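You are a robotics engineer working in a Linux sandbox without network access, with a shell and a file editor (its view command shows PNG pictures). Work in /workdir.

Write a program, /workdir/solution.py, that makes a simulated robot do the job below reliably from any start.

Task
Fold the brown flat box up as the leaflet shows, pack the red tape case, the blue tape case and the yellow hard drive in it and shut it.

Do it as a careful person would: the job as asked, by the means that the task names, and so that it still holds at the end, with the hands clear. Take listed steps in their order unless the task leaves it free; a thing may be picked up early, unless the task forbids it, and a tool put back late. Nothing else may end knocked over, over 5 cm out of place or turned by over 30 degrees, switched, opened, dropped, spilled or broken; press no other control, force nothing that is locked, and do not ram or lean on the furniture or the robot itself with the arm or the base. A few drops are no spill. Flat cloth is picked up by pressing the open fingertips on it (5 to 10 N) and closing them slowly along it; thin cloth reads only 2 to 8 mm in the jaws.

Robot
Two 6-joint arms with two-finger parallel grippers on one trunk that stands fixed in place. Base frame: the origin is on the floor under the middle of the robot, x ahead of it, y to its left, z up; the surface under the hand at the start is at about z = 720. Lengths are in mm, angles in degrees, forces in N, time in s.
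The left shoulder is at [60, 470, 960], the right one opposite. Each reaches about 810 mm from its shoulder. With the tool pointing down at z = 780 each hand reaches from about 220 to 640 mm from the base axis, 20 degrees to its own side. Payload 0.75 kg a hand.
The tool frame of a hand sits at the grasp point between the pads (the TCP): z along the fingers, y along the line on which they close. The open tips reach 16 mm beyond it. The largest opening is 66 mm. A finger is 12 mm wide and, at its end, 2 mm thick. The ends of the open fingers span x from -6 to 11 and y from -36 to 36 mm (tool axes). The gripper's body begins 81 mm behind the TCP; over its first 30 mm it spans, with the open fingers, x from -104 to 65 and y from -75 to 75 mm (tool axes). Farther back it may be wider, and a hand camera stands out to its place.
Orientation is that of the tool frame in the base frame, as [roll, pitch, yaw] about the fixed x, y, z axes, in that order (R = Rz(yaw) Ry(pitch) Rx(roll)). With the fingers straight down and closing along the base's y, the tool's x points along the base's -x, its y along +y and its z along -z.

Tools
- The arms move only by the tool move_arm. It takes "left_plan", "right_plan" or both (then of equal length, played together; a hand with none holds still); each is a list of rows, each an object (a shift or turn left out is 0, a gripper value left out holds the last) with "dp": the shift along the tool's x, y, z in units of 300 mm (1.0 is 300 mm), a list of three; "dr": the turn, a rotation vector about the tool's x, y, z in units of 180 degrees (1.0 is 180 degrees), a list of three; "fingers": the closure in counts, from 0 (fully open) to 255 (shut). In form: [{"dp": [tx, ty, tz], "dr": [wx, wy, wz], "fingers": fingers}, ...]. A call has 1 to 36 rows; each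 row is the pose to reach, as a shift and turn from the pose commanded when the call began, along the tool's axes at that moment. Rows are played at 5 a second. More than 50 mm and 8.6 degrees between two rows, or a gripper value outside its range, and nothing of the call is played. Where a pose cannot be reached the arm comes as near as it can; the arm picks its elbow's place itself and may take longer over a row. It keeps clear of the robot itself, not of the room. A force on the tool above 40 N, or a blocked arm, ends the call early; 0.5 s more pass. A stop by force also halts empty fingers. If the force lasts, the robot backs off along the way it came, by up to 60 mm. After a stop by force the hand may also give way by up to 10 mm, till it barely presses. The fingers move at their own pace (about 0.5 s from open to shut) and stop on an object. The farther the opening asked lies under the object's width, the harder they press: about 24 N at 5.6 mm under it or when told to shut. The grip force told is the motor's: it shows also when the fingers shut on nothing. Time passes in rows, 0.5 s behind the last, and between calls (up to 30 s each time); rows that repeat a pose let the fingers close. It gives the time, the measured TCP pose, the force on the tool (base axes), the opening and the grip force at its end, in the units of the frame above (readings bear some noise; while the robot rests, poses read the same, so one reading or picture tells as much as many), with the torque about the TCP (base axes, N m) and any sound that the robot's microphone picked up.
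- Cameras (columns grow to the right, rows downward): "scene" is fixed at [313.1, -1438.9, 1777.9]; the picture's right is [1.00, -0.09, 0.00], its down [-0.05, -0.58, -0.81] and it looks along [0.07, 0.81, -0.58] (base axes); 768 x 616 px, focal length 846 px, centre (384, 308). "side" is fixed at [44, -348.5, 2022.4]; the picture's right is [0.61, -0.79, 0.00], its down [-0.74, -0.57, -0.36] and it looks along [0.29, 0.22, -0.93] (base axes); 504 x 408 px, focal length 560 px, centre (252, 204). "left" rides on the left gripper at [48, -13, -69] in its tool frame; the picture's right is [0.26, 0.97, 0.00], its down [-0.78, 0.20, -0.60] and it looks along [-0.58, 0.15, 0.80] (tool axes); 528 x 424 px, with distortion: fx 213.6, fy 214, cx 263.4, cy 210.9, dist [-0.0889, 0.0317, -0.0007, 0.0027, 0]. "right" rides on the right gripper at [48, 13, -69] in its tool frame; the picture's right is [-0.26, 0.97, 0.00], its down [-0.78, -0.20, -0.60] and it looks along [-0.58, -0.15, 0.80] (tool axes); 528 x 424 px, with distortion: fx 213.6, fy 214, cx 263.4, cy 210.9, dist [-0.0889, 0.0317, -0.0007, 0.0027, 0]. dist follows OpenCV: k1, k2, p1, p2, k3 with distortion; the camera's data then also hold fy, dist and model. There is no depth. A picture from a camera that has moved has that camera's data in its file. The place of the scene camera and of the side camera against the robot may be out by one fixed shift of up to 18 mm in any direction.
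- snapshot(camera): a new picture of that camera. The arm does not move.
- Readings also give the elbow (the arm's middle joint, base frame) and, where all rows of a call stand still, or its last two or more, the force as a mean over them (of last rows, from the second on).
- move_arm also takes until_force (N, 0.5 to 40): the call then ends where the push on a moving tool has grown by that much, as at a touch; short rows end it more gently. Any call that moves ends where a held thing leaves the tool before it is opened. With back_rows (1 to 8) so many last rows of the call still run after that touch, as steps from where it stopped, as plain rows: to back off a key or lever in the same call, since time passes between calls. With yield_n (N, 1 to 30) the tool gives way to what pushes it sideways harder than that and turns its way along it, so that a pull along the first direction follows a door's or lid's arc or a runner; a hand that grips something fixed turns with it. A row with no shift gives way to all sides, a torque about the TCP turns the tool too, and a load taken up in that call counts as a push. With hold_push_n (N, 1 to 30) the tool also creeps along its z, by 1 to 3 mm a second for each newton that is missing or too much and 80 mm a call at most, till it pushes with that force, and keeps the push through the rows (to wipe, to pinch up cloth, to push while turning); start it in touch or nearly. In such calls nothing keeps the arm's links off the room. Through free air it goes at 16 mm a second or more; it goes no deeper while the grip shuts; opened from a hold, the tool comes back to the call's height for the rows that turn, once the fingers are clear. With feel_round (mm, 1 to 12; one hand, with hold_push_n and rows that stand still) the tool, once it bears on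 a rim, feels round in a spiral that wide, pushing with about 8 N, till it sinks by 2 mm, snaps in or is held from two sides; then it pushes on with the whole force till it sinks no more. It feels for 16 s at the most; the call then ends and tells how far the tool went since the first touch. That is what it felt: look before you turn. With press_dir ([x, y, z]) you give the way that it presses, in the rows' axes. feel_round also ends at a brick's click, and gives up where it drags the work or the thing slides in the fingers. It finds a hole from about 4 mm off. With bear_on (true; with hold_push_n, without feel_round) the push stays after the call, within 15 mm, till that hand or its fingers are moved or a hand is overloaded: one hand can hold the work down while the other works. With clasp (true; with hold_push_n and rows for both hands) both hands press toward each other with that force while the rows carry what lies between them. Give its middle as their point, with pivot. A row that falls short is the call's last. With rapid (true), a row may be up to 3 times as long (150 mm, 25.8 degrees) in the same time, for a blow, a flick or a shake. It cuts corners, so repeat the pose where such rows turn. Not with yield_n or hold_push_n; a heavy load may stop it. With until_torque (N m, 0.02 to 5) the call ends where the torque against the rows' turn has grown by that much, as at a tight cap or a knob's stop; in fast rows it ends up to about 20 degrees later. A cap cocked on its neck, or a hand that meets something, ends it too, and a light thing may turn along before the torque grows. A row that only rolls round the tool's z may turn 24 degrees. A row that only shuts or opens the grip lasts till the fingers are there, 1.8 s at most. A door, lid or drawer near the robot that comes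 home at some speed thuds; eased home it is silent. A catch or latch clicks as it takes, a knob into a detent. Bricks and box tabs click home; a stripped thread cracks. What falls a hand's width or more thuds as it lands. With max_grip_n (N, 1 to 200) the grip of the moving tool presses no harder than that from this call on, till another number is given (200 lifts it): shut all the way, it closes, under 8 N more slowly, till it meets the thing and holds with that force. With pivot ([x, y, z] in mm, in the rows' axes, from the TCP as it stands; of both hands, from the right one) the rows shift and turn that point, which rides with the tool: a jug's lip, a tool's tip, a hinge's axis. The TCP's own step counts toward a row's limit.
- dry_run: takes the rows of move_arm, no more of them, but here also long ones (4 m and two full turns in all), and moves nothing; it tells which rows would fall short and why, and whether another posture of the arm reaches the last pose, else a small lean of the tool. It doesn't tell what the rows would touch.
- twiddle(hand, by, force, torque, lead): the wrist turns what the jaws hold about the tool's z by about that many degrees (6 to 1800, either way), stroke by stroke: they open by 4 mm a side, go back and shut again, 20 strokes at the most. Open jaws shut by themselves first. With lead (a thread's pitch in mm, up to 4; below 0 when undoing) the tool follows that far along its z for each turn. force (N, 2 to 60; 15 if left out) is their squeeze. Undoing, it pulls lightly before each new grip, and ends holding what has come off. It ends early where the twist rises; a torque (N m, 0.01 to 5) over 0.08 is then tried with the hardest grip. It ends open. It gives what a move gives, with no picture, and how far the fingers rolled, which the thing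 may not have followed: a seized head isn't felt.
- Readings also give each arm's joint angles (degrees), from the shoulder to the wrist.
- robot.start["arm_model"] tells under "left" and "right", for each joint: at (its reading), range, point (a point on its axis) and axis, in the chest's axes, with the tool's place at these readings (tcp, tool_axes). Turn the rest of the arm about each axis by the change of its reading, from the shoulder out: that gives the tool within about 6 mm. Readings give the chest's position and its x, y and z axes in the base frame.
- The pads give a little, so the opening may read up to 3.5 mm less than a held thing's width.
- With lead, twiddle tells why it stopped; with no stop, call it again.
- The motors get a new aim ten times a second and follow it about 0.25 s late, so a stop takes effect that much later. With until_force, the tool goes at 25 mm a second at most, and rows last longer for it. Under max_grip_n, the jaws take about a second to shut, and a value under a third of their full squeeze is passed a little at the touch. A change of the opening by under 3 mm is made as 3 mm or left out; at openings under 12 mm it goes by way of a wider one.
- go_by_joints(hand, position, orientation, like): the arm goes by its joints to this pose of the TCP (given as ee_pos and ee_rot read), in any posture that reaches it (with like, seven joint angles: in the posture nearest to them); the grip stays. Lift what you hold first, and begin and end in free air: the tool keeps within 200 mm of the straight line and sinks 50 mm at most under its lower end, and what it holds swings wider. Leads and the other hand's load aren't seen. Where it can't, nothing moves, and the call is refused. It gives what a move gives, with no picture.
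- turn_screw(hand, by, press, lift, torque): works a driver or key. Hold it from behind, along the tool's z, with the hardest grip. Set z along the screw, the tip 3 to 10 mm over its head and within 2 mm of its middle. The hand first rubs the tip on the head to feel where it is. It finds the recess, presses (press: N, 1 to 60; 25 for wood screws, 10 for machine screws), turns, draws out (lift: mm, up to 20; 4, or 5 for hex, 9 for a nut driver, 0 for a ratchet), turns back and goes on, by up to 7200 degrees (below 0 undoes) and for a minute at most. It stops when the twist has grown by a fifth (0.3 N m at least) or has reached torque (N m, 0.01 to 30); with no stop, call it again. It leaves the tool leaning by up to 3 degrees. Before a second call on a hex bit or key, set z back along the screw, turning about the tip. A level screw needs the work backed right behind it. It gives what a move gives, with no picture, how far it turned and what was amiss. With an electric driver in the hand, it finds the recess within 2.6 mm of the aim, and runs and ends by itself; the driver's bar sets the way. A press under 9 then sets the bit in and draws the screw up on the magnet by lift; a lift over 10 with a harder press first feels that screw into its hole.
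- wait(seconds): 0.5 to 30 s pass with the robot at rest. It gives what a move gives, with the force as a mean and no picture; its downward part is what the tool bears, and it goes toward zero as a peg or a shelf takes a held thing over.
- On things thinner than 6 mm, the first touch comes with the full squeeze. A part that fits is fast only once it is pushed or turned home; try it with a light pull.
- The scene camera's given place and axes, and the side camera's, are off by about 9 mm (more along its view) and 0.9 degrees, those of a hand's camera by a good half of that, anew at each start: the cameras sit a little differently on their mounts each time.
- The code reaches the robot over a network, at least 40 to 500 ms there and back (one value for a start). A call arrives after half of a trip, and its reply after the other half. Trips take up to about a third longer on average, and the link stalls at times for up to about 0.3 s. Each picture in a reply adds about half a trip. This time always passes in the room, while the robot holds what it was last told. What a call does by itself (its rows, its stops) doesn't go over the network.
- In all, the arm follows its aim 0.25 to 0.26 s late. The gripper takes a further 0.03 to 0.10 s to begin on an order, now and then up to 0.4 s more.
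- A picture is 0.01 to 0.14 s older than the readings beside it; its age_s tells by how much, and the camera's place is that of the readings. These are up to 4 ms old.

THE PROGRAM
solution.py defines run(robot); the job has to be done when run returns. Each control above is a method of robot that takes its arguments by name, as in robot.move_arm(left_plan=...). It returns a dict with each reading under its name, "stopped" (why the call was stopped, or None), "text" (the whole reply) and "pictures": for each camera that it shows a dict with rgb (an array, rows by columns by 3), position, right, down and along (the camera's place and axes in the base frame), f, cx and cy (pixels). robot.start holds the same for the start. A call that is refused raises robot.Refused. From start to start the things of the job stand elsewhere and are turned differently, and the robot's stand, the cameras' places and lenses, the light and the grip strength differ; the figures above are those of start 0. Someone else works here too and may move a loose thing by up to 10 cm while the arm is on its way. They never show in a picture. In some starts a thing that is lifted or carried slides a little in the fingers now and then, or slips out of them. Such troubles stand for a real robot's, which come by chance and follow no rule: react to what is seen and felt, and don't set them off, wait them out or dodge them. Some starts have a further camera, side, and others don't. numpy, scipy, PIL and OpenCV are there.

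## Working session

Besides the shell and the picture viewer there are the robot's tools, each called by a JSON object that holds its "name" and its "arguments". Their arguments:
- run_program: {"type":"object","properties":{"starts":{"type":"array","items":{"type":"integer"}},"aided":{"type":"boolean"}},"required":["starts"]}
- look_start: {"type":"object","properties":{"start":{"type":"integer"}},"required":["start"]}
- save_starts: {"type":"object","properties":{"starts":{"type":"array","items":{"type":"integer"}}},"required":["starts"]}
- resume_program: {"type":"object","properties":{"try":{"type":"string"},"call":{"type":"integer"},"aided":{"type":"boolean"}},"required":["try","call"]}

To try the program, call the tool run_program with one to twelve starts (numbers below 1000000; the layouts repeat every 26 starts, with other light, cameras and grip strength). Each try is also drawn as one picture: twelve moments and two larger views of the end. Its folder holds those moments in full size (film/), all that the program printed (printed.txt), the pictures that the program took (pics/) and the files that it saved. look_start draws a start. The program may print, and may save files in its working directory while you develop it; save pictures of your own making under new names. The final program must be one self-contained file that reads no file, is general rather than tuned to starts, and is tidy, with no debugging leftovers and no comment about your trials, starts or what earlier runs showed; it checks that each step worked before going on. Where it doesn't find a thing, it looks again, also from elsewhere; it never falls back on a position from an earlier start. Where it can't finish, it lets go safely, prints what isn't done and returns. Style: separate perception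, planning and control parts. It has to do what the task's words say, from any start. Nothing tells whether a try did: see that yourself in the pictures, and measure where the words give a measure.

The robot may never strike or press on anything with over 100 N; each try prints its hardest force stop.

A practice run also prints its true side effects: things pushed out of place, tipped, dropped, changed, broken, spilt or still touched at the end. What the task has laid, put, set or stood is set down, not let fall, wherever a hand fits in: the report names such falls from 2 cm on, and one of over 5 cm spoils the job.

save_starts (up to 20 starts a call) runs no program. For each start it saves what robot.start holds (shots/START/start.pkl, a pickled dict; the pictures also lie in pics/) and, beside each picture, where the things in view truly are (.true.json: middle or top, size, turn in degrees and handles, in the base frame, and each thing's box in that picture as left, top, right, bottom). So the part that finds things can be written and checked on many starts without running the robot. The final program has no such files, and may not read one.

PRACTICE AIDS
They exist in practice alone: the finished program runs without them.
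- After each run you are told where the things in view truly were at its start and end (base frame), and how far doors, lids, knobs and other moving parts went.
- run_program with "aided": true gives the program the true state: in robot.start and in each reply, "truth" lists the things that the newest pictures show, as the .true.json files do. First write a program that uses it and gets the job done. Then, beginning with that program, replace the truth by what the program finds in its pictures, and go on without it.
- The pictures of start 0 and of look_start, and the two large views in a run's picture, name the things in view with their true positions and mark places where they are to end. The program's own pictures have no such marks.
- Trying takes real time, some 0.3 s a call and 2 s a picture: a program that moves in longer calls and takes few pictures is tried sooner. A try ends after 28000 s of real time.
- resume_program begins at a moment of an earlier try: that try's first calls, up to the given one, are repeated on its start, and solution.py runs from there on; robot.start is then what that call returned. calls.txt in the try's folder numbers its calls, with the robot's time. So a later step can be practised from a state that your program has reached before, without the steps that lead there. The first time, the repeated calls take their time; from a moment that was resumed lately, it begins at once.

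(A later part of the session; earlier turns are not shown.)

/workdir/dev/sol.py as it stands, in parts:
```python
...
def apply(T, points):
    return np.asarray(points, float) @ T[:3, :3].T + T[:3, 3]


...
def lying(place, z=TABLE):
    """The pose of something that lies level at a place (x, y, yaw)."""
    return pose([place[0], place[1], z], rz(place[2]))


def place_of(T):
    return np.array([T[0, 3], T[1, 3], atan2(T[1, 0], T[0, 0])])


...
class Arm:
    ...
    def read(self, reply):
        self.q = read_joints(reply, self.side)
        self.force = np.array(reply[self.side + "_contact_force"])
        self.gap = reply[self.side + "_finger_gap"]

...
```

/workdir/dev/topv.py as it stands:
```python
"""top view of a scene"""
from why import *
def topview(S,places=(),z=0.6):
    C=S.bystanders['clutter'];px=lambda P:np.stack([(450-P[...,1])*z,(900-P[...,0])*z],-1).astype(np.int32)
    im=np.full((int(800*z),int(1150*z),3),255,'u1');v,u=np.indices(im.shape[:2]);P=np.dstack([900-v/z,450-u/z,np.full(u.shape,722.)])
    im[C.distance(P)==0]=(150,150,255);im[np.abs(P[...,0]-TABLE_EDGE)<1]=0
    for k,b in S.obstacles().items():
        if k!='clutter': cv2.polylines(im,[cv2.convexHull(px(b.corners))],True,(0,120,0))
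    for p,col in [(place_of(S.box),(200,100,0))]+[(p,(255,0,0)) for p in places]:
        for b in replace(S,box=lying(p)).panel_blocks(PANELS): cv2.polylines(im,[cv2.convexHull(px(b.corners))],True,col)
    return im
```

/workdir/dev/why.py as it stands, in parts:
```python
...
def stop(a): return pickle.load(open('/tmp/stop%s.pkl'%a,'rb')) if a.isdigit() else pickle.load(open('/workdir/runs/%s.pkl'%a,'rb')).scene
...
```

{"name": "run_program", "arguments": {"starts": [68,70,72,73,75,82,54,69,57,61], "aided": true}}

```text
start 68: the program ran to its end; ended at 1257 s after 870 calls; force stops 0; side effects: none; picture: runs/074_start68/film.png
truly, at the start (base frame, mm): brown flat box middle [397.0, -71.0, 721.0], turned 173.0 degrees; red tape case middle [386.0, 207.0, 740.0], turned 113.0 degrees; brown flat box inside top [397.0, -73.0, 723.0], turned 173.0 degrees; blue tape case middle [464.0, 240.0, 740.0], turned 113.0 degrees; yellow hard drive middle [542.0, 273.0, 740.0], turned 113.0 degrees; brown flat box back wall middle [385.0, -169.0, 721.0], turned to -0.0 degrees (shut 90.0, open 0.0); brown flat box right side middle [275.0, -56.0, 721.0], turned to 0.0 degrees (shut 90.0, open 0.0); brown flat box right back ear middle [263.0, -152.0, 721.0], turned to 0.0 degrees (shut 90.0, open 0.0); brown flat box front wall middle [409.0, 26.0, 721.0], turned to -0.0 degrees (shut 90.0, open 0.0); brown flat box right front ear middle [288.0, 44.0, 721.0], turned to -0.0 degrees (shut 90.0, open 0.0); small work board middle [464.0, 240.0, 726.0], turned 113.0 degrees; brown flat box lid middle [373.0, -261.0, 721.0], turned to 0.0 degrees (shut 90.0, open 0.0); brown flat box wall top middle [413.0, 51.0, 721.0], turned to -0.0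 degrees (shut 90.0, open 0.0); brown flat box right lid wing middle [260.0, -249.0, 721.0], turned to 0.0 degrees (shut 90.0, open 0.0); brown flat box left side middle [519.0, -87.0, 721.0], turned to 0.0 degrees (shut 90.0, open 0.0); brown flat box left back ear middle [507.0, -184.0, 721.0], turned to 0.0 degrees (shut 90.0, open 0.0)
truly, at the end (base frame, mm): brown flat box middle [380.0, -90.0, 721.0], turned -171.0 degrees; brown flat box inside top [380.0, -92.0, 723.0], turned -171.0 degrees; red synthesiser plug middle [441.0, -464.0, 727.0], turned -90.0 degrees; red synthesiser plug middle [441.0, -506.0, 727.0], turned -90.0 degrees; brown flat box right back ear middle [315.0, -175.0, 743.0], turned to 89.3 degrees (shut 90.0, open 0.0); blue synthesiser plug middle [441.0, -548.0, 727.0], turned -90.0 degrees; brown flat box back wall middle [392.0, -167.0, 743.0], turned to 87.2 degrees (shut 90.0, open 0.0); small work board middle [464.0, 240.0, 726.0], turned 113.0 degrees; blue synthesiser plug middle [441.0, -590.0, 727.0], turned -90.0 degrees; brown flat box right lid wing middle [285.0, -111.0, 745.0], turned to 90.3 degrees (shut 90.0, open 0.0); yellow synthesiser plug middle [441.0, -632.0, 727.0], turned -90.0 degrees; brown flat box right side middle [279.0, -106.0, 743.0], turned to 89.8 degrees (shut 90.0, open 0.0); brown flat box lid middle [381.0, -97.0, 761.0], turned to 95.4 degrees (shut 90.0, open 0.0); red synthesiser lead middle [580.0, -485.0, 723.0]; yellow synthesiser plug middle [441.0, -674.0, 727.0], turned -90.0 degrees; blue synthesiser lead middle [580.0, -569.0, 723.0]
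truly, parts that move: brown flat box back wall turns from 90 (shut) to 0 (open) degrees: -0 at the start, -0.7 to 90.6 on the way, 87.2 at the end; brown flat box right side turns from 90 (shut) to 0 (open) degrees: 0 at the start, 0 to 158.5 on the way, 89.8 at the end; brown flat box right back ear turns from 90 (shut) to 0 (open) degrees: 0 at the start, -71.7 to 162.9 on the way, 89.3 at the end; brown flat box front wall turns from 90 (shut) to 0 (open) degrees: -0 at the start, -0.5 to 91.3 on the way, 89.3 at the end; brown flat box right front ear turns from 90 (shut) to 0 (open) degrees: -0 at the start, -71.7 to 162.9 on the way, 89.6 at the end; brown flat box lid turns from 90 (shut) to 0 (open) degrees: 0 at the start, -0.3 to 95.5 on the way, 95.4 at the end; brown flat box wall top turns from 90 (shut) to 0 (open) degrees: -0 at the start, -0.3 to 119.8 on the way, 94.2 at the end; brown flat box right lid wing turns from 90 (shut) to 0 (open) degrees: 0 at the start, 0 to 162 on the way, 90.3 at the end

start 70: the program ran to its end; ended at 1551 s after 976 calls; force stops 0; side effects: none; picture: runs/074_start70/film.png
truly, at the start (base frame, mm): brown flat box middle [491.0, -222.0, 721.0], turned 164.0 degrees; red tape case middle [387.0, 227.0, 740.0], turned 35.0 degrees; brown flat box inside top [491.0, -223.0, 723.0], turned 164.0 degrees; blue tape case middle [435.0, 157.0, 740.0], turned 35.0 degrees; yellow hard drive middle [483.0, 87.0, 740.0], turned 35.0 degrees; small work board middle [435.0, 157.0, 726.0], turned 35.0 degrees; brown flat box right side middle [373.0, -187.0, 721.0], turned to 0.0 degrees (shut 90.0, open 0.0); brown flat box right front ear middle [401.0, -91.0, 721.0], turned to -0.0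 degrees (shut 90.0, open 0.0); brown flat box right back ear middle [346.0, -281.0, 721.0], turned to 0.0 degrees (shut 90.0, open 0.0); brown flat box front wall middle [519.0, -127.0, 721.0], turned to -0.0 degrees (shut 90.0, open 0.0); brown flat box wall top middle [526.0, -103.0, 721.0], turned to -0.0 degrees (shut 90.0, open 0.0); brown flat box back wall middle [464.0, -316.0, 721.0], turned to -0.0 degrees (shut 90.0, open 0.0); brown flat box inner wall middle [532.0, -80.0, 721.0], turned to 0.0 degrees (shut 90.0, open 0.0); brown flat box right lid wing middle [328.0, -376.0, 721.0], turned to 0.0 degrees (shut 90.0, open 0.0); brown flat box lid middle [438.0, -405.0, 721.0], turned to 0.0 degrees (shut 90.0, open 0.0); brown flat box left side middle [610.0, -256.0, 721.0], turned to 0.0 degrees (shut 90.0, open 0.0)
truly, at the end (base frame, mm): brown flat box middle [403.0, -98.0, 721.0], turned -167.0 degrees; brown flat box inside top [404.0, -99.0, 723.0], turned -167.0 degrees; brown flat box right back ear middle [344.0, -186.0, 743.0], turned to 89.4 degrees (shut 90.0, open 0.0); brown flat box back wall middle [420.0, -173.0, 743.0], turned to 87.2 degrees (shut 90.0, open 0.0); brown flat box right lid wing middle [310.0, -124.0, 745.0], turned to 89.5 degrees (shut 90.0, open 0.0); brown flat box right side middle [304.0, -120.0, 743.0], turned to 90.0 degrees (shut 90.0, open 0.0); small work board middle [435.0, 157.0, 726.0], turned 35.0 degrees; red synthesiser plug middle [541.0, -514.0, 727.0], turned -90.0 degrees; brown flat box lid middle [405.0, -105.0, 761.0], turned to 95.4 degrees (shut 90.0, open 0.0); red synthesiser plug middle [541.0, -556.0, 727.0], turned -90.0 degrees; blue synthesiser plug middle [541.0, -598.0, 727.0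], turned -90.0 degrees; blue synthesiser plug middle [541.0, -640.0, 727.0], turned -90.0 degrees
truly, parts that move: brown flat box right side turns from 90 (shut) to 0 (open) degrees: 0 at the start, 0 to 154.7 on the way, 90 at the end; brown flat box right front ear turns from 90 (shut) to 0 (open) degrees: -0 at the start, -59.2 to 159.3 on the way, 89.6 at the end; brown flat box right back ear turns from 90 (shut) to 0 (open) degrees: 0 at the start, -59.2 to 167.4 on the way, 89.4 at the end; brown flat box front wall turns from 90 (shut) to 0 (open) degrees: -0 at the start, -0.3 to 90.5 on the way, 89.4 at the end; brown flat box wall top turns from 90 (shut) to 0 (open) degrees: -0 at the start, -0.4 to 119.6 on the way, 91.8 at the end; brown flat box back wall turns from 90 (shut) to 0 (open) degrees: -0 at the start, -0.6 to 90.8 on the way, 87.2 at the end; brown flat box inner wall turns from 90 (shut) to 0 (open) degrees: 0 at the start, -1.1 to 108.2 on the way, 88.8 at the end; brown flat box right lid wing turns from 90 (shut) to 0 (open) degrees: 0 at the start, 0 to 158.2 on the way, 89.5 at the end

start 72: the program ran to its end; ended at 2015 s after 1088 calls; force stops 0; side effects: none; picture: runs/074_start72/film.png
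truly, at the start (base frame, mm): brown flat box middle [404.0, -31.0, 721.0], turned -179.0 degrees; red tape case middle [379.0, 234.0, 740.0], turned -177.0 degrees; brown flat box inside top [404.0, -33.0, 723.0], turned -179.0 degrees; blue tape case middle [374.0, 319.0, 740.0], turned -177.0 degrees; yellow hard drive middle [369.0, 404.0, 740.0], turned -177.0 degrees; brown flat box right side middle [281.0, -34.0, 721.0], turned to 0.0 degrees (shut 90.0, open 0.0); brown flat box back wall middle [406.0, -130.0, 721.0], turned to -0.0 degrees (shut 90.0, open 0.0); small work board middle [374.0, 319.0, 726.0], turned -177.0 degrees; brown flat box right back ear middle [283.0, -131.0, 721.0], turned to 0.0 degrees (shut 90.0, open 0.0); brown flat box front wall middle [402.0, 67.0, 721.0], turned to -0.0 degrees (shut 90.0, open 0.0); brown flat box right front ear middle [279.0, 67.0, 721.0], turned to -0.0 degrees (shut 90.0, open 0.0); brown flat box wall top middle [402.0, 92.0, 721.0], turned to -0.0 degrees (shut 90.0, open 0.0); brown flat box inner wall middle [401.0, 116.0, 721.0], turned to 0.0 degrees (shut 90.0, open 0.0); brown flat box left side middle [527.0, -29.0, 721.0], turned to 0.0 degrees (shut 90.0, open 0.0); brown flat box lid middle [408.0, -223.0, 721.0], turned to 0.0 degrees (shut 90.0, open 0.0); brown flat box right lid wing middle [295.0, -228.0, 721.0], turned to 0.0 degrees (shut 90.0, open 0.0)
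truly, at the end (base frame, mm): brown flat box middle [360.0, -33.0, 721.0], turned -168.0 degrees; red tape case middle [303.0, -51.0, 731.0], turned 105.0 degrees; brown flat box inside top [361.0, -34.0, 723.0], turned -168.0 degrees; blue tape case middle [421.0, -30.0, 731.0], turned -80.0 degrees; yellow hard drive middle [364.0, -43.0, 731.0], turned -78.0 degrees; small work board middle [374.0, 319.0, 726.0], turned -177.0 degrees; red synthesiser plug middle [441.0, -406.0, 727.0], turned -90.0 degrees; red synthesiser plug middle [440.0, -371.0, 727.0], turned -87.0 degrees; blue synthesiser plug middle [441.0, -448.0, 727.0], turned -90.0 degrees; blue synthesiser plug middle [441.0, -490.0, 727.0], turned -90.0 degrees; yellow synthesiser plug middle [441.0, -532.0, 727.0], turned -90.0 degrees; green synthesiser plug middle [441.0, -616.0, 727.0], turned -90.0 degrees; brown flat box right back ear middle [301.0, -121.0, 743.0], turned to 89.4 degrees (shut 90.0, open 0.0); red synthesiser lead middle [579.0, -386.0, 723.0]; brown flat box back wall middle [377.0, -108.0, 743.0], turned to 87.2 degrees (shut 90.0, open 0.0); blue synthesiser lead middle [580.0, -469.0, 723.0]
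truly, parts that move: brown flat box right side turns from 90 (shut) to 0 (open) degrees: 0 at the start, 0 to 159.6 on the way, 90.1 at the end; brown flat box back wall turns from 90 (shut) to 0 (open) degrees: -0 at the start, -1.3 to 90.8 on the way, 87.2 at the end; brown flat box right back ear turns from 90 (shut) to 0 (open) degrees: 0 at the start, -75.3 to 164.4 on the way, 89.4 at the end; brown flat box front wall turns from 90 (shut) to 0 (open) degrees: -0 at the start, -1.8 to 90.5 on the way, 89.3 at the end; brown flat box right front ear turns from 90 (shut) to 0 (open) degrees: -0 at the start, -75.4 to 164.4 on the way, 89.6 at the end; brown flat box wall top turns from 90 (shut) to 0 (open) degrees: -0 at the start, -0 to 112.4 on the way, 95 at the end; brown flat box inner wall turns from 90 (shut) to 0 (open) degrees: 0 at the start, 0 to 107.6 on the way, 84.1 at the end; brown flat box left side turns from 90 (shut) to 0 (open) degrees: 0 at the start, 0 to 158.4 on the way, 91.2 at the end

start 73: the program ran to its end; ended at 1409 s after 867 calls; force stops 1, the hardest at 40 N; side effects: none; picture: runs/074_start73/film.png
truly, at the start (base frame, mm): brown flat box middle [463.0, -101.0, 721.0], turned -176.0 degrees; red tape case middle [481.0, 297.0, 740.0], turned 11.0 degrees; brown flat box inside top [463.0, -102.0, 723.0], turned -176.0 degrees; blue tape case middle [497.0, 214.0, 740.0], turned 11.0 degrees; yellow hard drive middle [513.0, 130.0, 740.0], turned 11.0 degrees; brown flat box right side middle [340.0, -109.0, 721.0], turned to 0.0 degrees (shut 90.0, open 0.0); small work board middle [497.0, 214.0, 726.0], turned 11.0 degrees; brown flat box right back ear middle [347.0, -207.0,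 721.0], turned to 0.0 degrees (shut 90.0, open 0.0); brown flat box back wall middle [470.0, -199.0, 721.0], turned to -0.0 degrees (shut 90.0, open 0.0); brown flat box front wall middle [456.0, -3.0, 721.0], turned to -0.0 degrees (shut 90.0, open 0.0); brown flat box right front ear middle [333.0, -9.0, 721.0], turned to -0.0 degrees (shut 90.0, open 0.0); brown flat box wall top middle [454.0, 22.0, 721.0], turned to -0.0 degrees (shut 90.0, open 0.0); brown flat box inner wall middle [452.0, 47.0, 721.0], turned to 0.0 degrees (shut 90.0, open 0.0); brown flat box left side middle [585.0, -92.0, 721.0], turned to 0.0 degrees (shut 90.0, open 0.0); brown flat box right lid wing middle [363.0, -302.0, 721.0], turned to 0.0 degrees (shut 90.0, open 0.0); brown flat box lid middle [476.0, -291.0, 721.0], turned to 0.0 degrees (shut 90.0, open 0.0)
truly, at the end (base frame, mm): brown flat box middle [377.0, -66.0, 721.0], turned -166.0 degrees; brown flat box inside top [378.0, -68.0, 723.0], turned -166.0 degrees; red synthesiser plug middle [491.0, -464.0, 727.0], turned -90.0 degrees; brown flat box right back ear middle [320.0, -156.0, 743.0], turned to 89.3 degrees (shut 90.0, open 0.0); red synthesiser plug middle [491.0, -506.0, 727.0], turned -90.0 degrees; blue synthesiser plug middle [491.0, -548.0, 727.0], turned -90.0 degrees; brown flat box back wall middle [396.0, -141.0, 743.0], turned to 87.2 degrees (shut 90.0, open 0.0); small work board middle [497.0, 214.0, 726.0], turned 11.0 degrees; blue synthesiser plug middle [491.0, -590.0, 727.0], turned -90.0 degrees; brown flat box right lid wing middle [284.0, -94.0, 745.0], turned to 89.8 degrees (shut 90.0, open 0.0); brown flat box right side middle [279.0, -90.0, 743.0], turned to 89.9 degrees (shut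 90.0, open 0.0); brown flat box lid middle [379.0, -73.0, 761.0], turned to 95.4 degrees (shut 90.0, open 0.0); yellow synthesiser plug middle [491.0, -632.0, 727.0], turned -90.0 degrees; yellow synthesiser plug middle [491.0, -674.0, 727.0], turned -90.0 degrees; red synthesiser lead middle [630.0, -485.0, 723.0]
truly, parts that move: brown flat box right side turns from 90 (shut) to 0 (open) degrees: 0 at the start, 0 to 159.3 on the way, 89.9 at the end; brown flat box right back ear turns from 90 (shut) to 0 (open) degrees: 0 at the start, -74.4 to 163.1 on the way, 89.3 at the end; brown flat box back wall turns from 90 (shut) to 0 (open) degrees: -0 at the start, -0.4 to 90.7 on the way, 87.2 at the end; brown flat box front wall turns from 90 (shut) to 0 (open) degrees: -0 at the start, -0.9 to 90.6 on the way, 89.3 at the end; brown flat box right front ear turns from 90 (shut) to 0 (open) degrees: -0 at the start, -74.4 to 163 on the way, 89.5 at the end; brown flat box wall top turns from 90 (shut) to 0 (open) degrees: -0 at the start, -0.4 to 120.7 on the way, 95 at the end; brown flat box inner wall turns from 90 (shut) to 0 (open) degrees: 0 at the start, -2.8 to 108.6 on the way, 84 at the end; brown flat box left side turns from 90 (shut) to 0 (open) degrees: 0 at the start, 0 to 159.9 on the way, 91.2 at the end

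start 75: the program ran to its end; ended at 1409 s after 937 calls; force stops 0; side effects: none; picture: runs/074_start75/film.png
truly, at the start (base frame, mm): brown flat box middle [413.0, -169.0, 721.0], turned 167.0 degrees; red tape case middle [359.0, 87.0, 740.0], turned 178.0 degrees; brown flat box inside top [412.0, -171.0, 723.0], turned 167.0 degrees; blue tape case middle [362.0, 172.0, 740.0], turned 178.0 degrees; yellow hard drive middle [365.0, 257.0, 740.0], turned 178.0 degrees; brown flat box right side middle [293.0, -142.0, 721.0], turned to 0.0 degrees (shut 90.0, open 0.0); small work board middle [362.0, 172.0, 726.0], turned 178.0 degrees; brown flat box right front ear middle [315.0, -44.0, 721.0], turned to -0.0 degrees (shut 90.0, open 0.0); brown flat box right back ear middle [271.0, -237.0, 721.0], turned to 0.0 degrees (shut 90.0, open 0.0); brown flat box front wall middle [434.0, -73.0, 721.0], turned to -0.0 degrees (shut 90.0, open 0.0); brown flat box back wall middle [391.0, -265.0, 721.0], turned to -0.0 degrees (shut 90.0, open 0.0); brown flat box wall top middle [440.0, -49.0, 721.0], turned to -0.0 degrees (shut 90.0, open 0.0); brown flat box inner wall middle [445.0, -25.0, 721.0], turned to 0.0 degrees (shut 90.0, open 0.0); brown flat box right lid wing middle [260.0, -334.0, 721.0], turned to 0.0 degrees (shut 90.0, open 0.0); brown flat box left side middle [533.0, -196.0, 721.0], turned to 0.0 degrees (shut 90.0, open 0.0); brown flat box lid middle [371.0, -356.0, 721.0], turned to 0.0 degrees (shut 90.0, open 0.0)
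truly, at the end (base frame, mm): brown flat box middle [378.0, -66.0, 721.0], turned -164.0 degrees; brown flat box inside top [378.0, -68.0, 723.0], turned -164.0 degrees; red synthesiser plug middle [441.0, -514.0, 727.0], turned -90.0 degrees; red synthesiser plug middle [441.0, -556.0, 727.0], turned -90.0 degrees; brown flat box right back ear middle [324.0, -158.0, 743.0], turned to 89.4 degrees (shut 90.0, open 0.0); small work board middle [362.0, 172.0, 726.0], turned 178.0 degrees; blue synthesiser plug middle [441.0, -598.0, 727.0], turned -90.0 degrees; brown flat box back wall middle [399.0, -141.0, 743.0], turned to 87.2 degrees (shut 90.0, open 0.0); brown flat box right lid wing middle [286.0, -97.0, 745.0], turned to 90.1 degrees (shut 90.0, open 0.0); blue synthesiser plug middle [441.0, -640.0, 727.0], turned -90.0 degrees; brown flat box right side middle [280.0, -94.0, 743.0], turned to 90.1 degrees (shut 90.0, open 0.0); brown flat box lid middle [380.0, -73.0, 761.0], turned to 95.4 degrees (shut 90.0, open 0.0); red synthesiser lead middle [579.0, -535.0, 723.0]; yellow synthesiser plug middle [441.0, -682.0, 727.0], turned -90.0 degrees
truly, parts that move: brown flat box right side turns from 90 (shut) to 0 (open) degrees: 0 at the start, 0 to 160 on the way, 90.1 at the end; brown flat box right front ear turns from 90 (shut) to 0 (open) degrees: -0 at the start, -76.5 to 160.9 on the way, 89.6 at the end; brown flat box right back ear turns from 90 (shut) to 0 (open) degrees: 0 at the start, -76.5 to 164.2 on the way, 89.4 at the end; brown flat box front wall turns from 90 (shut) to 0 (open) degrees: -0 at the start, -0.5 to 90.6 on the way, 89.3 at the end; brown flat box back wall turns from 90 (shut) to 0 (open) degrees: -0 at the start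, -0.6 to 90.6 on the way, 87.2 at the end; brown flat box wall top turns from 90 (shut) to 0 (open) degrees: -0 at the start, -0.4 to 118.1 on the way, 95 at the end; brown flat box inner wall turns from 90 (shut) to 0 (open) degrees: 0 at the start, -1 to 108.2 on the way, 84 at the end; brown flat box right lid wing turns from 90 (shut) to 0 (open) degrees: 0 at the start, 0 to 160.9 on the way, 90.1 at the end

start 82: the program ran to its end; ended at 1980 s after 1101 calls; force stops 0; side effects: none; picture: runs/074_start82/film.png
truly, at the start (base frame, mm): brown flat box middle [410.0, -228.0, 721.0], turned 158.0 degrees; red tape case middle [285.0, 173.0, 740.0], turned 11.0 degrees; brown flat box inside top [410.0, -230.0, 723.0], turned 158.0 degrees; blue tape case middle [301.0, 90.0, 740.0], turned 11.0 degrees; yellow hard drive middle [316.0, 6.0, 740.0], turned 11.0 degrees; small work board middle [301.0, 90.0, 726.0], turned 11.0 degrees; brown flat box back wall middle [373.0, -319.0, 721.0], turned to -0.0 degrees (shut 90.0, open 0.0); brown flat box front wall middle [447.0, -137.0, 721.0], turned to -0.0 degrees (shut 90.0, open 0.0); brown flat box left side middle [524.0, -275.0, 721.0], turned to 0.0 degrees (shut 90.0, open 0.0); brown flat box right side middle [296.0, -182.0, 721.0], turned to 0.0 degrees (shut 90.0, open 0.0); brown flat box inner wall middle [466.0, -92.0, 721.0], turned to 0.0 degrees (shut 90.0, open 0.0); brown flat box left back ear middle [487.0, -365.0, 721.0], turned to 0.0 degrees (shut 90.0, open 0.0); brown flat box right front ear middle [334.0, -89.0, 721.0], turned to -0.0 degrees (shut 90.0, open 0.0); brown flat box wall top middle [457.0, -114.0, 721.0], turned to -0.0 degrees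 (shut 90.0, open 0.0); brown flat box right back ear middle [260.0, -273.0, 721.0], turned to 0.0 degrees (shut 90.0, open 0.0); brown flat box left front ear middle [562.0, -182.0, 721.0], turned to -0.0 degrees (shut 90.0, open 0.0)
truly, at the end (base frame, mm): brown flat box middle [339.0, -140.0, 721.0], turned -167.0 degrees; brown flat box inside top [339.0, -141.0, 723.0], turned -167.0 degrees; brown flat box right back ear middle [281.0, -229.0, 743.0], turned to 89.4 degrees (shut 90.0, open 0.0); brown flat box back wall middle [357.0, -215.0, 743.0], turned to 87.2 degrees (shut 90.0, open 0.0); brown flat box right lid wing middle [246.0, -166.0, 745.0], turned to 91.6 degrees (shut 90.0, open 0.0); brown flat box lid middle [341.0, -147.0, 761.0], turned to 95.4 degrees (shut 90.0, open 0.0); red synthesiser plug middle [441.0, -564.0, 727.0], turned -90.0 degrees; brown flat box right side middle [240.0, -163.0, 743.0], turned to 90.7 degrees (shut 90.0, open 0.0); red synthesiser plug middle [441.0, -606.0, 727.0], turned -90.0 degrees; blue synthesiser plug middle [441.0, -648.0, 727.0], turned -90.0 degrees; small work board middle [298.0, 104.0, 726.0], turned 9.0 degrees; brown flat box left side middle [438.0, -117.0, 743.0], turned to 90.9 degrees (shut 90.0, open 0.0); brown flat box wall top middle [322.0, -68.0, 764.0], turned to 90.8 degrees (shut 90.0, open 0.0); brown flat box lid flap middle [324.0, -76.0, 741.0], turned to 84.1 degrees (shut 90.0, open 0.0); brown flat box inner wall middle [323.0, -72.0, 743.0], turned to 88.3 degrees (shut 90.0, open 0.0); brown flat box front wall middle [322.0, -65.0, 743.0], turned to 89.3 degrees (shut 90.0, open 0.0)
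truly, parts that move: brown flat box back wall turns from 90 (shut) to 0 (open) degrees: -0 at the start, -1.4 to 90.7 on the way, 87.2 at the end; brown flat box front wall turns from 90 (shut) to 0 (open) degrees: -0 at the start, -0.8 to 90.1 on the way, 89.3 at the end; brown flat box left side turns from 90 (shut) to 0 (open) degrees: 0 at the start, 0 to 158.9 on the way, 90.9 at the end; brown flat box right side turns from 90 (shut) to 0 (open) degrees: 0 at the start, 0 to 157.7 on the way, 90.7 at the end; brown flat box inner wall turns from 90 (shut) to 0 (open) degrees: 0 at the start, -0.7 to 108 on the way, 88.3 at the end; brown flat box left back ear turns from 90 (shut) to 0 (open) degrees: 0 at the start, -73 to 162.9 on the way, 89.4 at the end; brown flat box right front ear turns from 90 (shut) to 0 (open) degrees: -0 at the start, -69.1 to 164.1 on the way, 89.6 at the end; brown flat box wall top turns from 90 (shut) to 0 (open) degrees: -0 at the start, -0.4 to 121.7 on the way, 90.8 at the end

start 54: the program ran to its end; ended at 1324 s after 955 calls; force stops 0; side effects: none; picture: runs/074_start54/film.png
truly, at the start (base frame, mm): brown flat box middle [514.0, -208.0, 721.0], turned -172.0 degrees; red tape case middle [552.0, 232.0, 740.0], turned -40.0 degrees; brown flat box inside top [514.0, -210.0, 723.0], turned -172.0 degrees; blue tape case middle [498.0, 166.0, 740.0], turned -40.0 degrees; yellow hard drive middle [443.0, 101.0, 740.0], turned -40.0 degrees; brown flat box right front ear middle [379.0, -125.0, 721.0], turned to -0.0 degrees (shut 90.0, open 0.0); brown flat box right side middle [392.0, -224.0, 721.0], turned to 0.0 degrees (shut 90.0, open 0.0); brown flat box front wall middle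 [501.0, -111.0, 721.0], turned to -0.0 degrees (shut 90.0, open 0.0); brown flat box wall top middle [498.0, -86.0, 721.0], turned to -0.0 degrees (shut 90.0, open 0.0); brown flat box inner wall middle [495.0, -62.0, 721.0], turned to 0.0 degrees (shut 90.0, open 0.0); small work board middle [498.0, 166.0, 726.0], turned -40.0 degrees; brown flat box right back ear middle [405.0, -321.0, 721.0], turned to 0.0 degrees (shut 90.0, open 0.0); brown flat box back wall middle [527.0, -306.0, 721.0], turned to -0.0 degrees (shut 90.0, open 0.0); brown flat box left front ear middle [623.0, -93.0, 721.0], turned to -0.0 degrees (shut 90.0, open 0.0); brown flat box right lid wing middle [427.0, -416.0, 721.0], turned to 0.0 degrees (shut 90.0, open 0.0); brown flat box left side middle [636.0, -192.0, 721.0], turned to 0.0 degrees (shut 90.0, open 0.0)
truly, at the end (base frame, mm): brown flat box middle [336.0, -60.0, 721.0], turned -161.0 degrees; red tape case middle [280.0, -82.0, 731.0], turned -71.0 degrees; brown flat box inside top [337.0, -62.0, 723.0], turned -161.0 degrees; blue tape case middle [394.0, -46.0, 731.0], turned -72.0 degrees; yellow hard drive middle [334.0, -63.0, 731.0], turned -70.0 degrees; brown flat box right back ear middle [287.0, -155.0, 743.0], turned to 89.4 degrees (shut 90.0, open 0.0); brown flat box back wall middle [362.0, -134.0, 743.0], turned to 87.2 degrees (shut 90.0, open 0.0); red synthesiser plug middle [541.0, -557.0, 727.0], turned -76.0 degrees; brown flat box right lid wing middle [246.0, -97.0, 745.0], turned to 90.5 degrees (shut 90.0, open 0.0); brown flat box right side middle [240.0, -94.0, 743.0], turned to 90.0 degrees (shut 90.0, open 0.0); red synthesiser plug middle [541.0, -572.0, 727.0], turned -83.0 degrees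; brown flat box lid middle [339.0, -67.0, 761.0], turned to 95.4 degrees (shut 90.0, open 0.0); brown flat box left back ear middle [433.0, -105.0, 742.0], turned to 89.4 degrees (shut 90.0, open 0.0); small work board middle [498.0, 166.0, 726.0], turned -40.0 degrees; blue synthesiser plug middle [541.0, -598.0, 727.0], turned -90.0 degrees; blue synthesiser plug middle [541.0, -640.0, 727.0], turned -90.0 degrees
truly, parts that move: brown flat box right front ear turns from 90 (shut) to 0 (open) degrees: -0 at the start, -76 to 159.1 on the way, 89.6 at the end; brown flat box right side turns from 90 (shut) to 0 (open) degrees: 0 at the start, 0 to 159.8 on the way, 90 at the end; brown flat box front wall turns from 90 (shut) to 0 (open) degrees: -0 at the start, -0.4 to 90.6 on the way, 89.3 at the end; brown flat box wall top turns from 90 (shut) to 0 (open) degrees: -0 at the start, -0.4 to 118.6 on the way, 95 at the end; brown flat box inner wall turns from 90 (shut) to 0 (open) degrees: 0 at the start, -1.1 to 108.3 on the way, 84.1 at the end; brown flat box right back ear turns from 90 (shut) to 0 (open) degrees: 0 at the start, -75.9 to 171.4 on the way, 89.4 at the end; brown flat box back wall turns from 90 (shut) to 0 (open) degrees: -0 at the start, -0.3 to 90.7 on the way, 87.2 at the end; brown flat box left front ear turns from 90 (shut) to 0 (open) degrees: -0 at the start, -74.6 to 163.6 on the way, 89.6 at the end

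start 69: the program ran to its end; ended at 1456 s after 958 calls; force stops 0; side effects: none; picture: runs/074_start69/film.png
truly, at the start (base frame, mm): brown flat box middle [400.0, -77.0, 721.0], turned -178.0 degrees; red tape case middle [481.0, 347.0, 740.0], turned 28.0 degrees; brown flat box inside top [400.0, -79.0, 723.0], turned -178.0 degrees; blue tape case middle [521.0, 272.0, 740.0], turned 28.0 degrees; yellow hard drive middle [561.0, 197.0, 740.0], turned 28.0 degrees; brown flat box right side middle [277.0, -81.0, 721.0], turned to 0.0 degrees (shut 90.0, open 0.0); brown flat box right back ear middle [280.0, -179.0, 721.0], turned to 0.0 degrees (shut 90.0, open 0.0); brown flat box back wall middle [403.0, -176.0, 721.0], turned to -0.0 degrees (shut 90.0, open 0.0); small work board middle [521.0, 272.0, 726.0], turned 28.0 degrees; brown flat box right front ear middle [274.0, 19.0, 721.0], turned to -0.0 degrees (shut 90.0, open 0.0); brown flat box front wall middle [397.0, 21.0, 721.0], turned to -0.0 degrees (shut 90.0, open 0.0); brown flat box wall top middle [397.0, 46.0, 721.0], turned to -0.0 degrees (shut 90.0, open 0.0); brown flat box right lid wing middle [293.0, -275.0, 721.0], turned to 0.0 degrees (shut 90.0, open 0.0); brown flat box inner wall middle [396.0, 70.0, 721.0], turned to 0.0 degrees (shut 90.0, open 0.0); brown flat box lid middle [406.0, -269.0, 721.0], turned to 0.0 degrees (shut 90.0, open 0.0); brown flat box left side middle [523.0, -74.0, 721.0], turned to 0.0 degrees (shut 90.0, open 0.0)
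truly, at the end (base frame, mm): brown flat box middle [359.0, 30.0, 721.0], turned -165.0 degrees; brown flat box inside top [360.0, 29.0, 723.0], turned -165.0 degrees; red synthesiser plug middle [541.0, -414.0, 727.0], turned -90.0 degrees; red synthesiser plug middle [541.0, -456.0, 727.0], turned -90.0 degrees; small work board middle [521.0, 272.0, 726.0], turned 28.0 degrees; blue synthesiser plug middle [541.0, -498.0, 727.0], turned -90.0 degrees; brown flat box wall top middle [340.0, 101.0, 765.0], turned to 88.2 degrees (shut 90.0, open 0.0); brown flat box front wall middle [339.0, 105.0, 743.0], turned to 89.3 degrees (shut 90.0, open 0.0); blue synthesiser plug middle [541.0, -540.0, 727.0], turned -90.0 degrees; brown flat box inner wall middle [341.0, 98.0, 744.0], turned to 90.9 degrees (shut 90.0, open 0.0); brown flat box lid flap middle [342.0, 93.0, 741.0], turned to 84.1 degrees (shut 90.0, open 0.0); yellow synthesiser plug middle [541.0, -582.0, 727.0], turned -90.0 degrees; yellow synthesiser plug middle [541.0, -624.0, 727.0], turned -90.0 degrees; brown flat box back wall middle [380.0, -44.0, 743.0], turned to 87.2 degrees (shut 90.0, open 0.0); brown flat box lid middle [361.0, 24.0, 761.0], turned to 95.4 degrees (shut 90.0, open 0.0)
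truly, parts that move: brown flat box right side turns from 90 (shut) to 0 (open) degrees: 0 at the start, 0 to 159.4 on the way, 90.4 at the end; brown flat box right back ear turns from 90 (shut) to 0 (open) degrees: 0 at the start, -74.5 to 164.9 on the way, 89.4 at the end; brown flat box back wall turns from 90 (shut) to 0 (open) degrees: -0 at the start, -0.8 to 90.6 on the way, 87.2 at the end; brown flat box right front ear turns from 90 (shut) to 0 (open) degrees: -0 at the start, -74.6 to 162.8 on the way, 89.6 at the end; brown flat box front wall turns from 90 (shut) to 0 (open) degrees: -0 at the start, -1.5 to 90.4 on the way, 89.3 at the end; brown flat box wall top turns from 90 (shut) to 0 (open) degrees: -0 at the start, -0 to 119 on the way, 88.2 at the end; brown flat box right lid wing turns from 90 (shut) to 0 (open) degrees: 0 at the start, 0 to 158.8 on the way, 90.1 at the end; brown flat box inner wall turns from 90 (shut) to 0 (open) degrees: 0 at the start, -1.4 to 109 on the way, 90.9 at the end

start 57: the program ran to its end; ended at 1318 s after 856 calls; force stops 0; side effects: none; picture: runs/074_start57/film.png
truly, at the start (base frame, mm): brown flat box middle [481.0, -235.0, 721.0], turned 154.0 degrees; red tape case middle [437.0, 91.0, 740.0], turned -158.0 degrees; brown flat box inside top [481.0, -237.0, 723.0], turned 154.0 degrees; blue tape case middle [405.0, 169.0, 740.0], turned -158.0 degrees; yellow hard drive middle [373.0, 248.0, 740.0], turned -158.0 degrees; small work board middle [405.0, 169.0, 726.0], turned -158.0 degrees; brown flat box right side middle [371.0, -181.0, 721.0], turned to 0.0 degrees (shut 90.0, open 0.0); brown flat box right front ear middle [415.0, -91.0, 721.0], turned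 to -0.0 degrees (shut 90.0, open 0.0); brown flat box right back ear middle [328.0, -269.0, 721.0], turned to 0.0 degrees (shut 90.0, open 0.0); brown flat box front wall middle [524.0, -147.0, 721.0], turned to -0.0 degrees (shut 90.0, open 0.0); brown flat box wall top middle [535.0, -124.0, 721.0], turned to -0.0 degrees (shut 90.0, open 0.0); brown flat box inner wall middle [546.0, -102.0, 721.0], turned to 0.0 degrees (shut 90.0, open 0.0); brown flat box back wall middle [438.0, -323.0, 721.0], turned to -0.0 degrees (shut 90.0, open 0.0); brown flat box right lid wing middle [294.0, -360.0, 721.0], turned to 0.0 degrees (shut 90.0, open 0.0); brown flat box lid middle [398.0, -407.0, 721.0], turned to 0.0 degrees (shut 90.0, open 0.0); brown flat box left side middle [592.0, -289.0, 721.0], turned to 0.0 degrees (shut 90.0, open 0.0)
truly, at the end (base frame, mm): brown flat box middle [360.0, -82.0, 721.0], turned -170.0 degrees; brown flat box inside top [360.0, -84.0, 723.0], turned -170.0 degrees; brown flat box right back ear middle [297.0, -168.0, 743.0], turned to 89.3 degrees (shut 90.0, open 0.0); brown flat box back wall middle [374.0, -159.0, 743.0], turned to 87.2 degrees (shut 90.0, open 0.0); small work board middle [405.0, 169.0, 726.0], turned -158.0 degrees; red synthesiser plug middle [541.0, -514.0, 727.0], turned -90.0 degrees; brown flat box right lid wing middle [265.0, -104.0, 745.0], turned to 89.7 degrees (shut 90.0, open 0.0); brown flat box right side middle [260.0, -100.0, 743.0], turned to 89.7 degrees (shut 90.0, open 0.0); brown flat box lid middle [361.0, -89.0, 761.0], turned to 95.4 degrees (shut 90.0, open 0.0); red synthesiser plug middle [541.0, -556.0, 727.0], turned -90.0 degrees; blue synthesiser plug middle [541.0, -598.0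, 727.0], turned -90.0 degrees; blue synthesiser plug middle [541.0, -640.0, 727.0], turned -90.0 degrees
truly, parts that move: brown flat box right side turns from 90 (shut) to 0 (open) degrees: 0 at the start, 0 to 160.1 on the way, 89.7 at the end; brown flat box right front ear turns from 90 (shut) to 0 (open) degrees: -0 at the start, -76.5 to 160.8 on the way, 89.6 at the end; brown flat box right back ear turns from 90 (shut) to 0 (open) degrees: 0 at the start, -76.5 to 163.5 on the way, 89.3 at the end; brown flat box front wall turns from 90 (shut) to 0 (open) degrees: -0 at the start, -0.7 to 90.6 on the way, 89.4 at the end; brown flat box wall top turns from 90 (shut) to 0 (open) degrees: -0 at the start, -0.1 to 119.6 on the way, 86.6 at the end; brown flat box inner wall turns from 90 (shut) to 0 (open) degrees: 0 at the start, -0.9 to 107.9 on the way, 94 at the end; brown flat box back wall turns from 90 (shut) to 0 (open) degrees: -0 at the start, -0.6 to 90.6 on the way, 87.2 at the end; brown flat box right lid wing turns from 90 (shut) to 0 (open) degrees: 0 at the start, 0 to 158.6 on the way, 89.7 at the end

start 61: the program ran to its end; ended at 1194 s after 877 calls; force stops 0; side effects: patch red a was pushed out of place; patch red b was pushed out of place; picture: runs/074_start61/film.png
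truly, at the start (base frame, mm): brown flat box middle [410.0, -17.0, 721.0], turned -171.0 degrees; red tape case middle [304.0, 239.0, 740.0], turned 142.0 degrees; brown flat box inside top [411.0, -19.0, 723.0], turned -171.0 degrees; blue tape case middle [356.0, 306.0, 740.0], turned 142.0 degrees; yellow hard drive middle [409.0, 373.0, 740.0], turned 142.0 degrees; brown flat box right side middle [289.0, -36.0, 721.0], turned to 0.0 degrees (shut 90.0, open 0.0); brown flat box front wall middle [396.0, 80.0, 721.0], turned to -0.0 degrees (shut 90.0, open 0.0); brown flat box back wall middle [425.0, -115.0, 721.0], turned to -0.0 degrees (shut 90.0, open 0.0); small work board middle [356.0, 306.0, 726.0], turned 142.0 degrees; brown flat box right front ear middle [274.0, 64.0, 721.0], turned to -0.0 degrees (shut 90.0, open 0.0); brown flat box right back ear middle [303.0, -132.0, 721.0], turned to 0.0 degrees (shut 90.0, open 0.0); brown flat box wall top middle [392.0, 104.0, 721.0], turned to -0.0 degrees (shut 90.0, open 0.0); brown flat box inner wall middle [388.0, 128.0, 721.0], turned to 0.0 degrees (shut 90.0, open 0.0); brown flat box left side middle [532.0, 1.0, 721.0], turned to 0.0 degrees (shut 90.0, open 0.0); brown flat box lid middle [439.0, -207.0, 721.0], turned to 0.0 degrees (shut 90.0, open 0.0); brown flat box left front ear middle [517.0, 100.0, 721.0], turned to -0.0 degrees (shut 90.0, open 0.0)
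truly, at the end (base frame, mm): brown flat box middle [395.0, -77.0, 721.0], turned -170.0 degrees; red tape case middle [340.0, -94.0, 731.0], turned -78.0 degrees; brown flat box inside top [395.0, -79.0, 723.0], turned -170.0 degrees; blue tape case middle [449.0, -73.0, 731.0], turned -81.0 degrees; yellow hard drive middle [395.0, -83.0, 731.0], turned -80.0 degrees; small work board middle [356.0, 306.0, 726.0], turned 142.0 degrees; red synthesiser plug middle [435.0, -448.0, 727.0], turned -74.0 degrees; red synthesiser plug middle [444.0, -461.0, 727.0], turned -77.0 degrees; blue synthesiser plug middle [444.0, -475.0, 727.0], turned -77.0 degrees; blue synthesiser plug middle [441.0, -491.0, 727.0], turned -90.0 degrees; yellow synthesiser plug middle [441.0, -532.0, 727.0], turned -90.0 degrees; brown flat box right back ear middle [331.0, -163.0, 743.0], turned to 89.3 degrees (shut 90.0, open 0.0); yellow synthesiser plug middle [441.0, -574.0, 727.0], turned -90.0 degrees; brown flat box back wall middle [408.0, -154.0, 743.0], turned to 87.2 degrees (shut 90.0, open 0.0); green synthesiser plug middle [441.0, -616.0, 727.0], turned -90.0 degrees; red synthesiser lead middle [571.0, -412.0, 723.0]
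truly, parts that move: brown flat box right side turns from 90 (shut) to 0 (open) degrees: 0 at the start, 0 to 159 on the way, 89.7 at the end; brown flat box front wall turns from 90 (shut) to 0 (open) degrees: -0 at the start, -0.9 to 91.5 on the way, 89.3 at the end; brown flat box back wall turns from 90 (shut) to 0 (open) degrees: -0 at the start, -0.4 to 90.7 on the way, 87.2 at the end; brown flat box right front ear turns from 90 (shut) to 0 (open) degrees: -0 at the start, -73.3 to 161.7 on the way, 89.5 at the end; brown flat box right back ear turns from 90 (shut) to 0 (open) degrees: 0 at the start, -73.3 to 163.8 on the way, 89.3 at the end; brown flat box wall top turns from 90 (shut) to 0 (open) degrees: -0 at the start, -0.4 to 122 on the way, 83.7 at the end; brown flat box inner wall turns from 90 (shut) to 0 (open) degrees: 0 at the start, -1.7 to 108 on the way, 95.3 at the end; brown flat box left side turns from 90 (shut) to 0 (open) degrees: 0 at the start, 0 to 158.8 on the way, 91.5 at the end
```

```bash
cd /workdir/dev; sort -n /tmp/mem.log | tail -1; pkill -f 'seq 500'; cat > /tmp/v.py <<'EOF'
from topv import *
import topv,re
ims=[]
for n in sys.argv[1:]:
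    S=stop(n+'/s0');topv.TABLE_EDGE=S.edge
    P=[tuple(map(float,m)) for m in re.findall(r'B(\d+),(-?\d+),(-?\d+)',open(f'/workdir/runs/{n}/printed.txt').read())]
    P=np.array(P);end=np.array([apply(lying(p),[[80,299,0],[-80,299,0]])[:,1].min() for p in P]);i=end.argmin();print(n,'start',place_of(S.box).round(),'farthest',P[i],end[i].round(),'index',i,'of',len(P))
    ims.append(topview(S,[P[i]],z=0.5)[40:380,:575])
cv2.imwrite('/tmp/top56.png',np.vstack([np.hstack(ims[i:i+2]+[ims[0]*0]*(2-len(ims[i:i+2]))) for i in range(0,len(ims),2)]))
EOF
PYTHONPATH=.:$PYTHONPATH python3 /tmp/v.py 074_start61 074_start54 074_start72 073_start64
```

```text
bash: line 476: setsid: command not found
074_start61 start [ 406.  -15. -172.] farthest [ 383. -144. -177.] -447.0 index 20 of 45
074_start54 start [ 511. -210. -173.] farthest [ 433. -262. -168.] -571.0 index 9 of 40
074_start72 start [ 403.  -32. -179.] farthest [386. -60. 167.] -369.0 index 11 of 65
073_start64 start [ 442. -154.  176.] farthest [ 379. -227.  169.] -536.0 index 17 of 38
```

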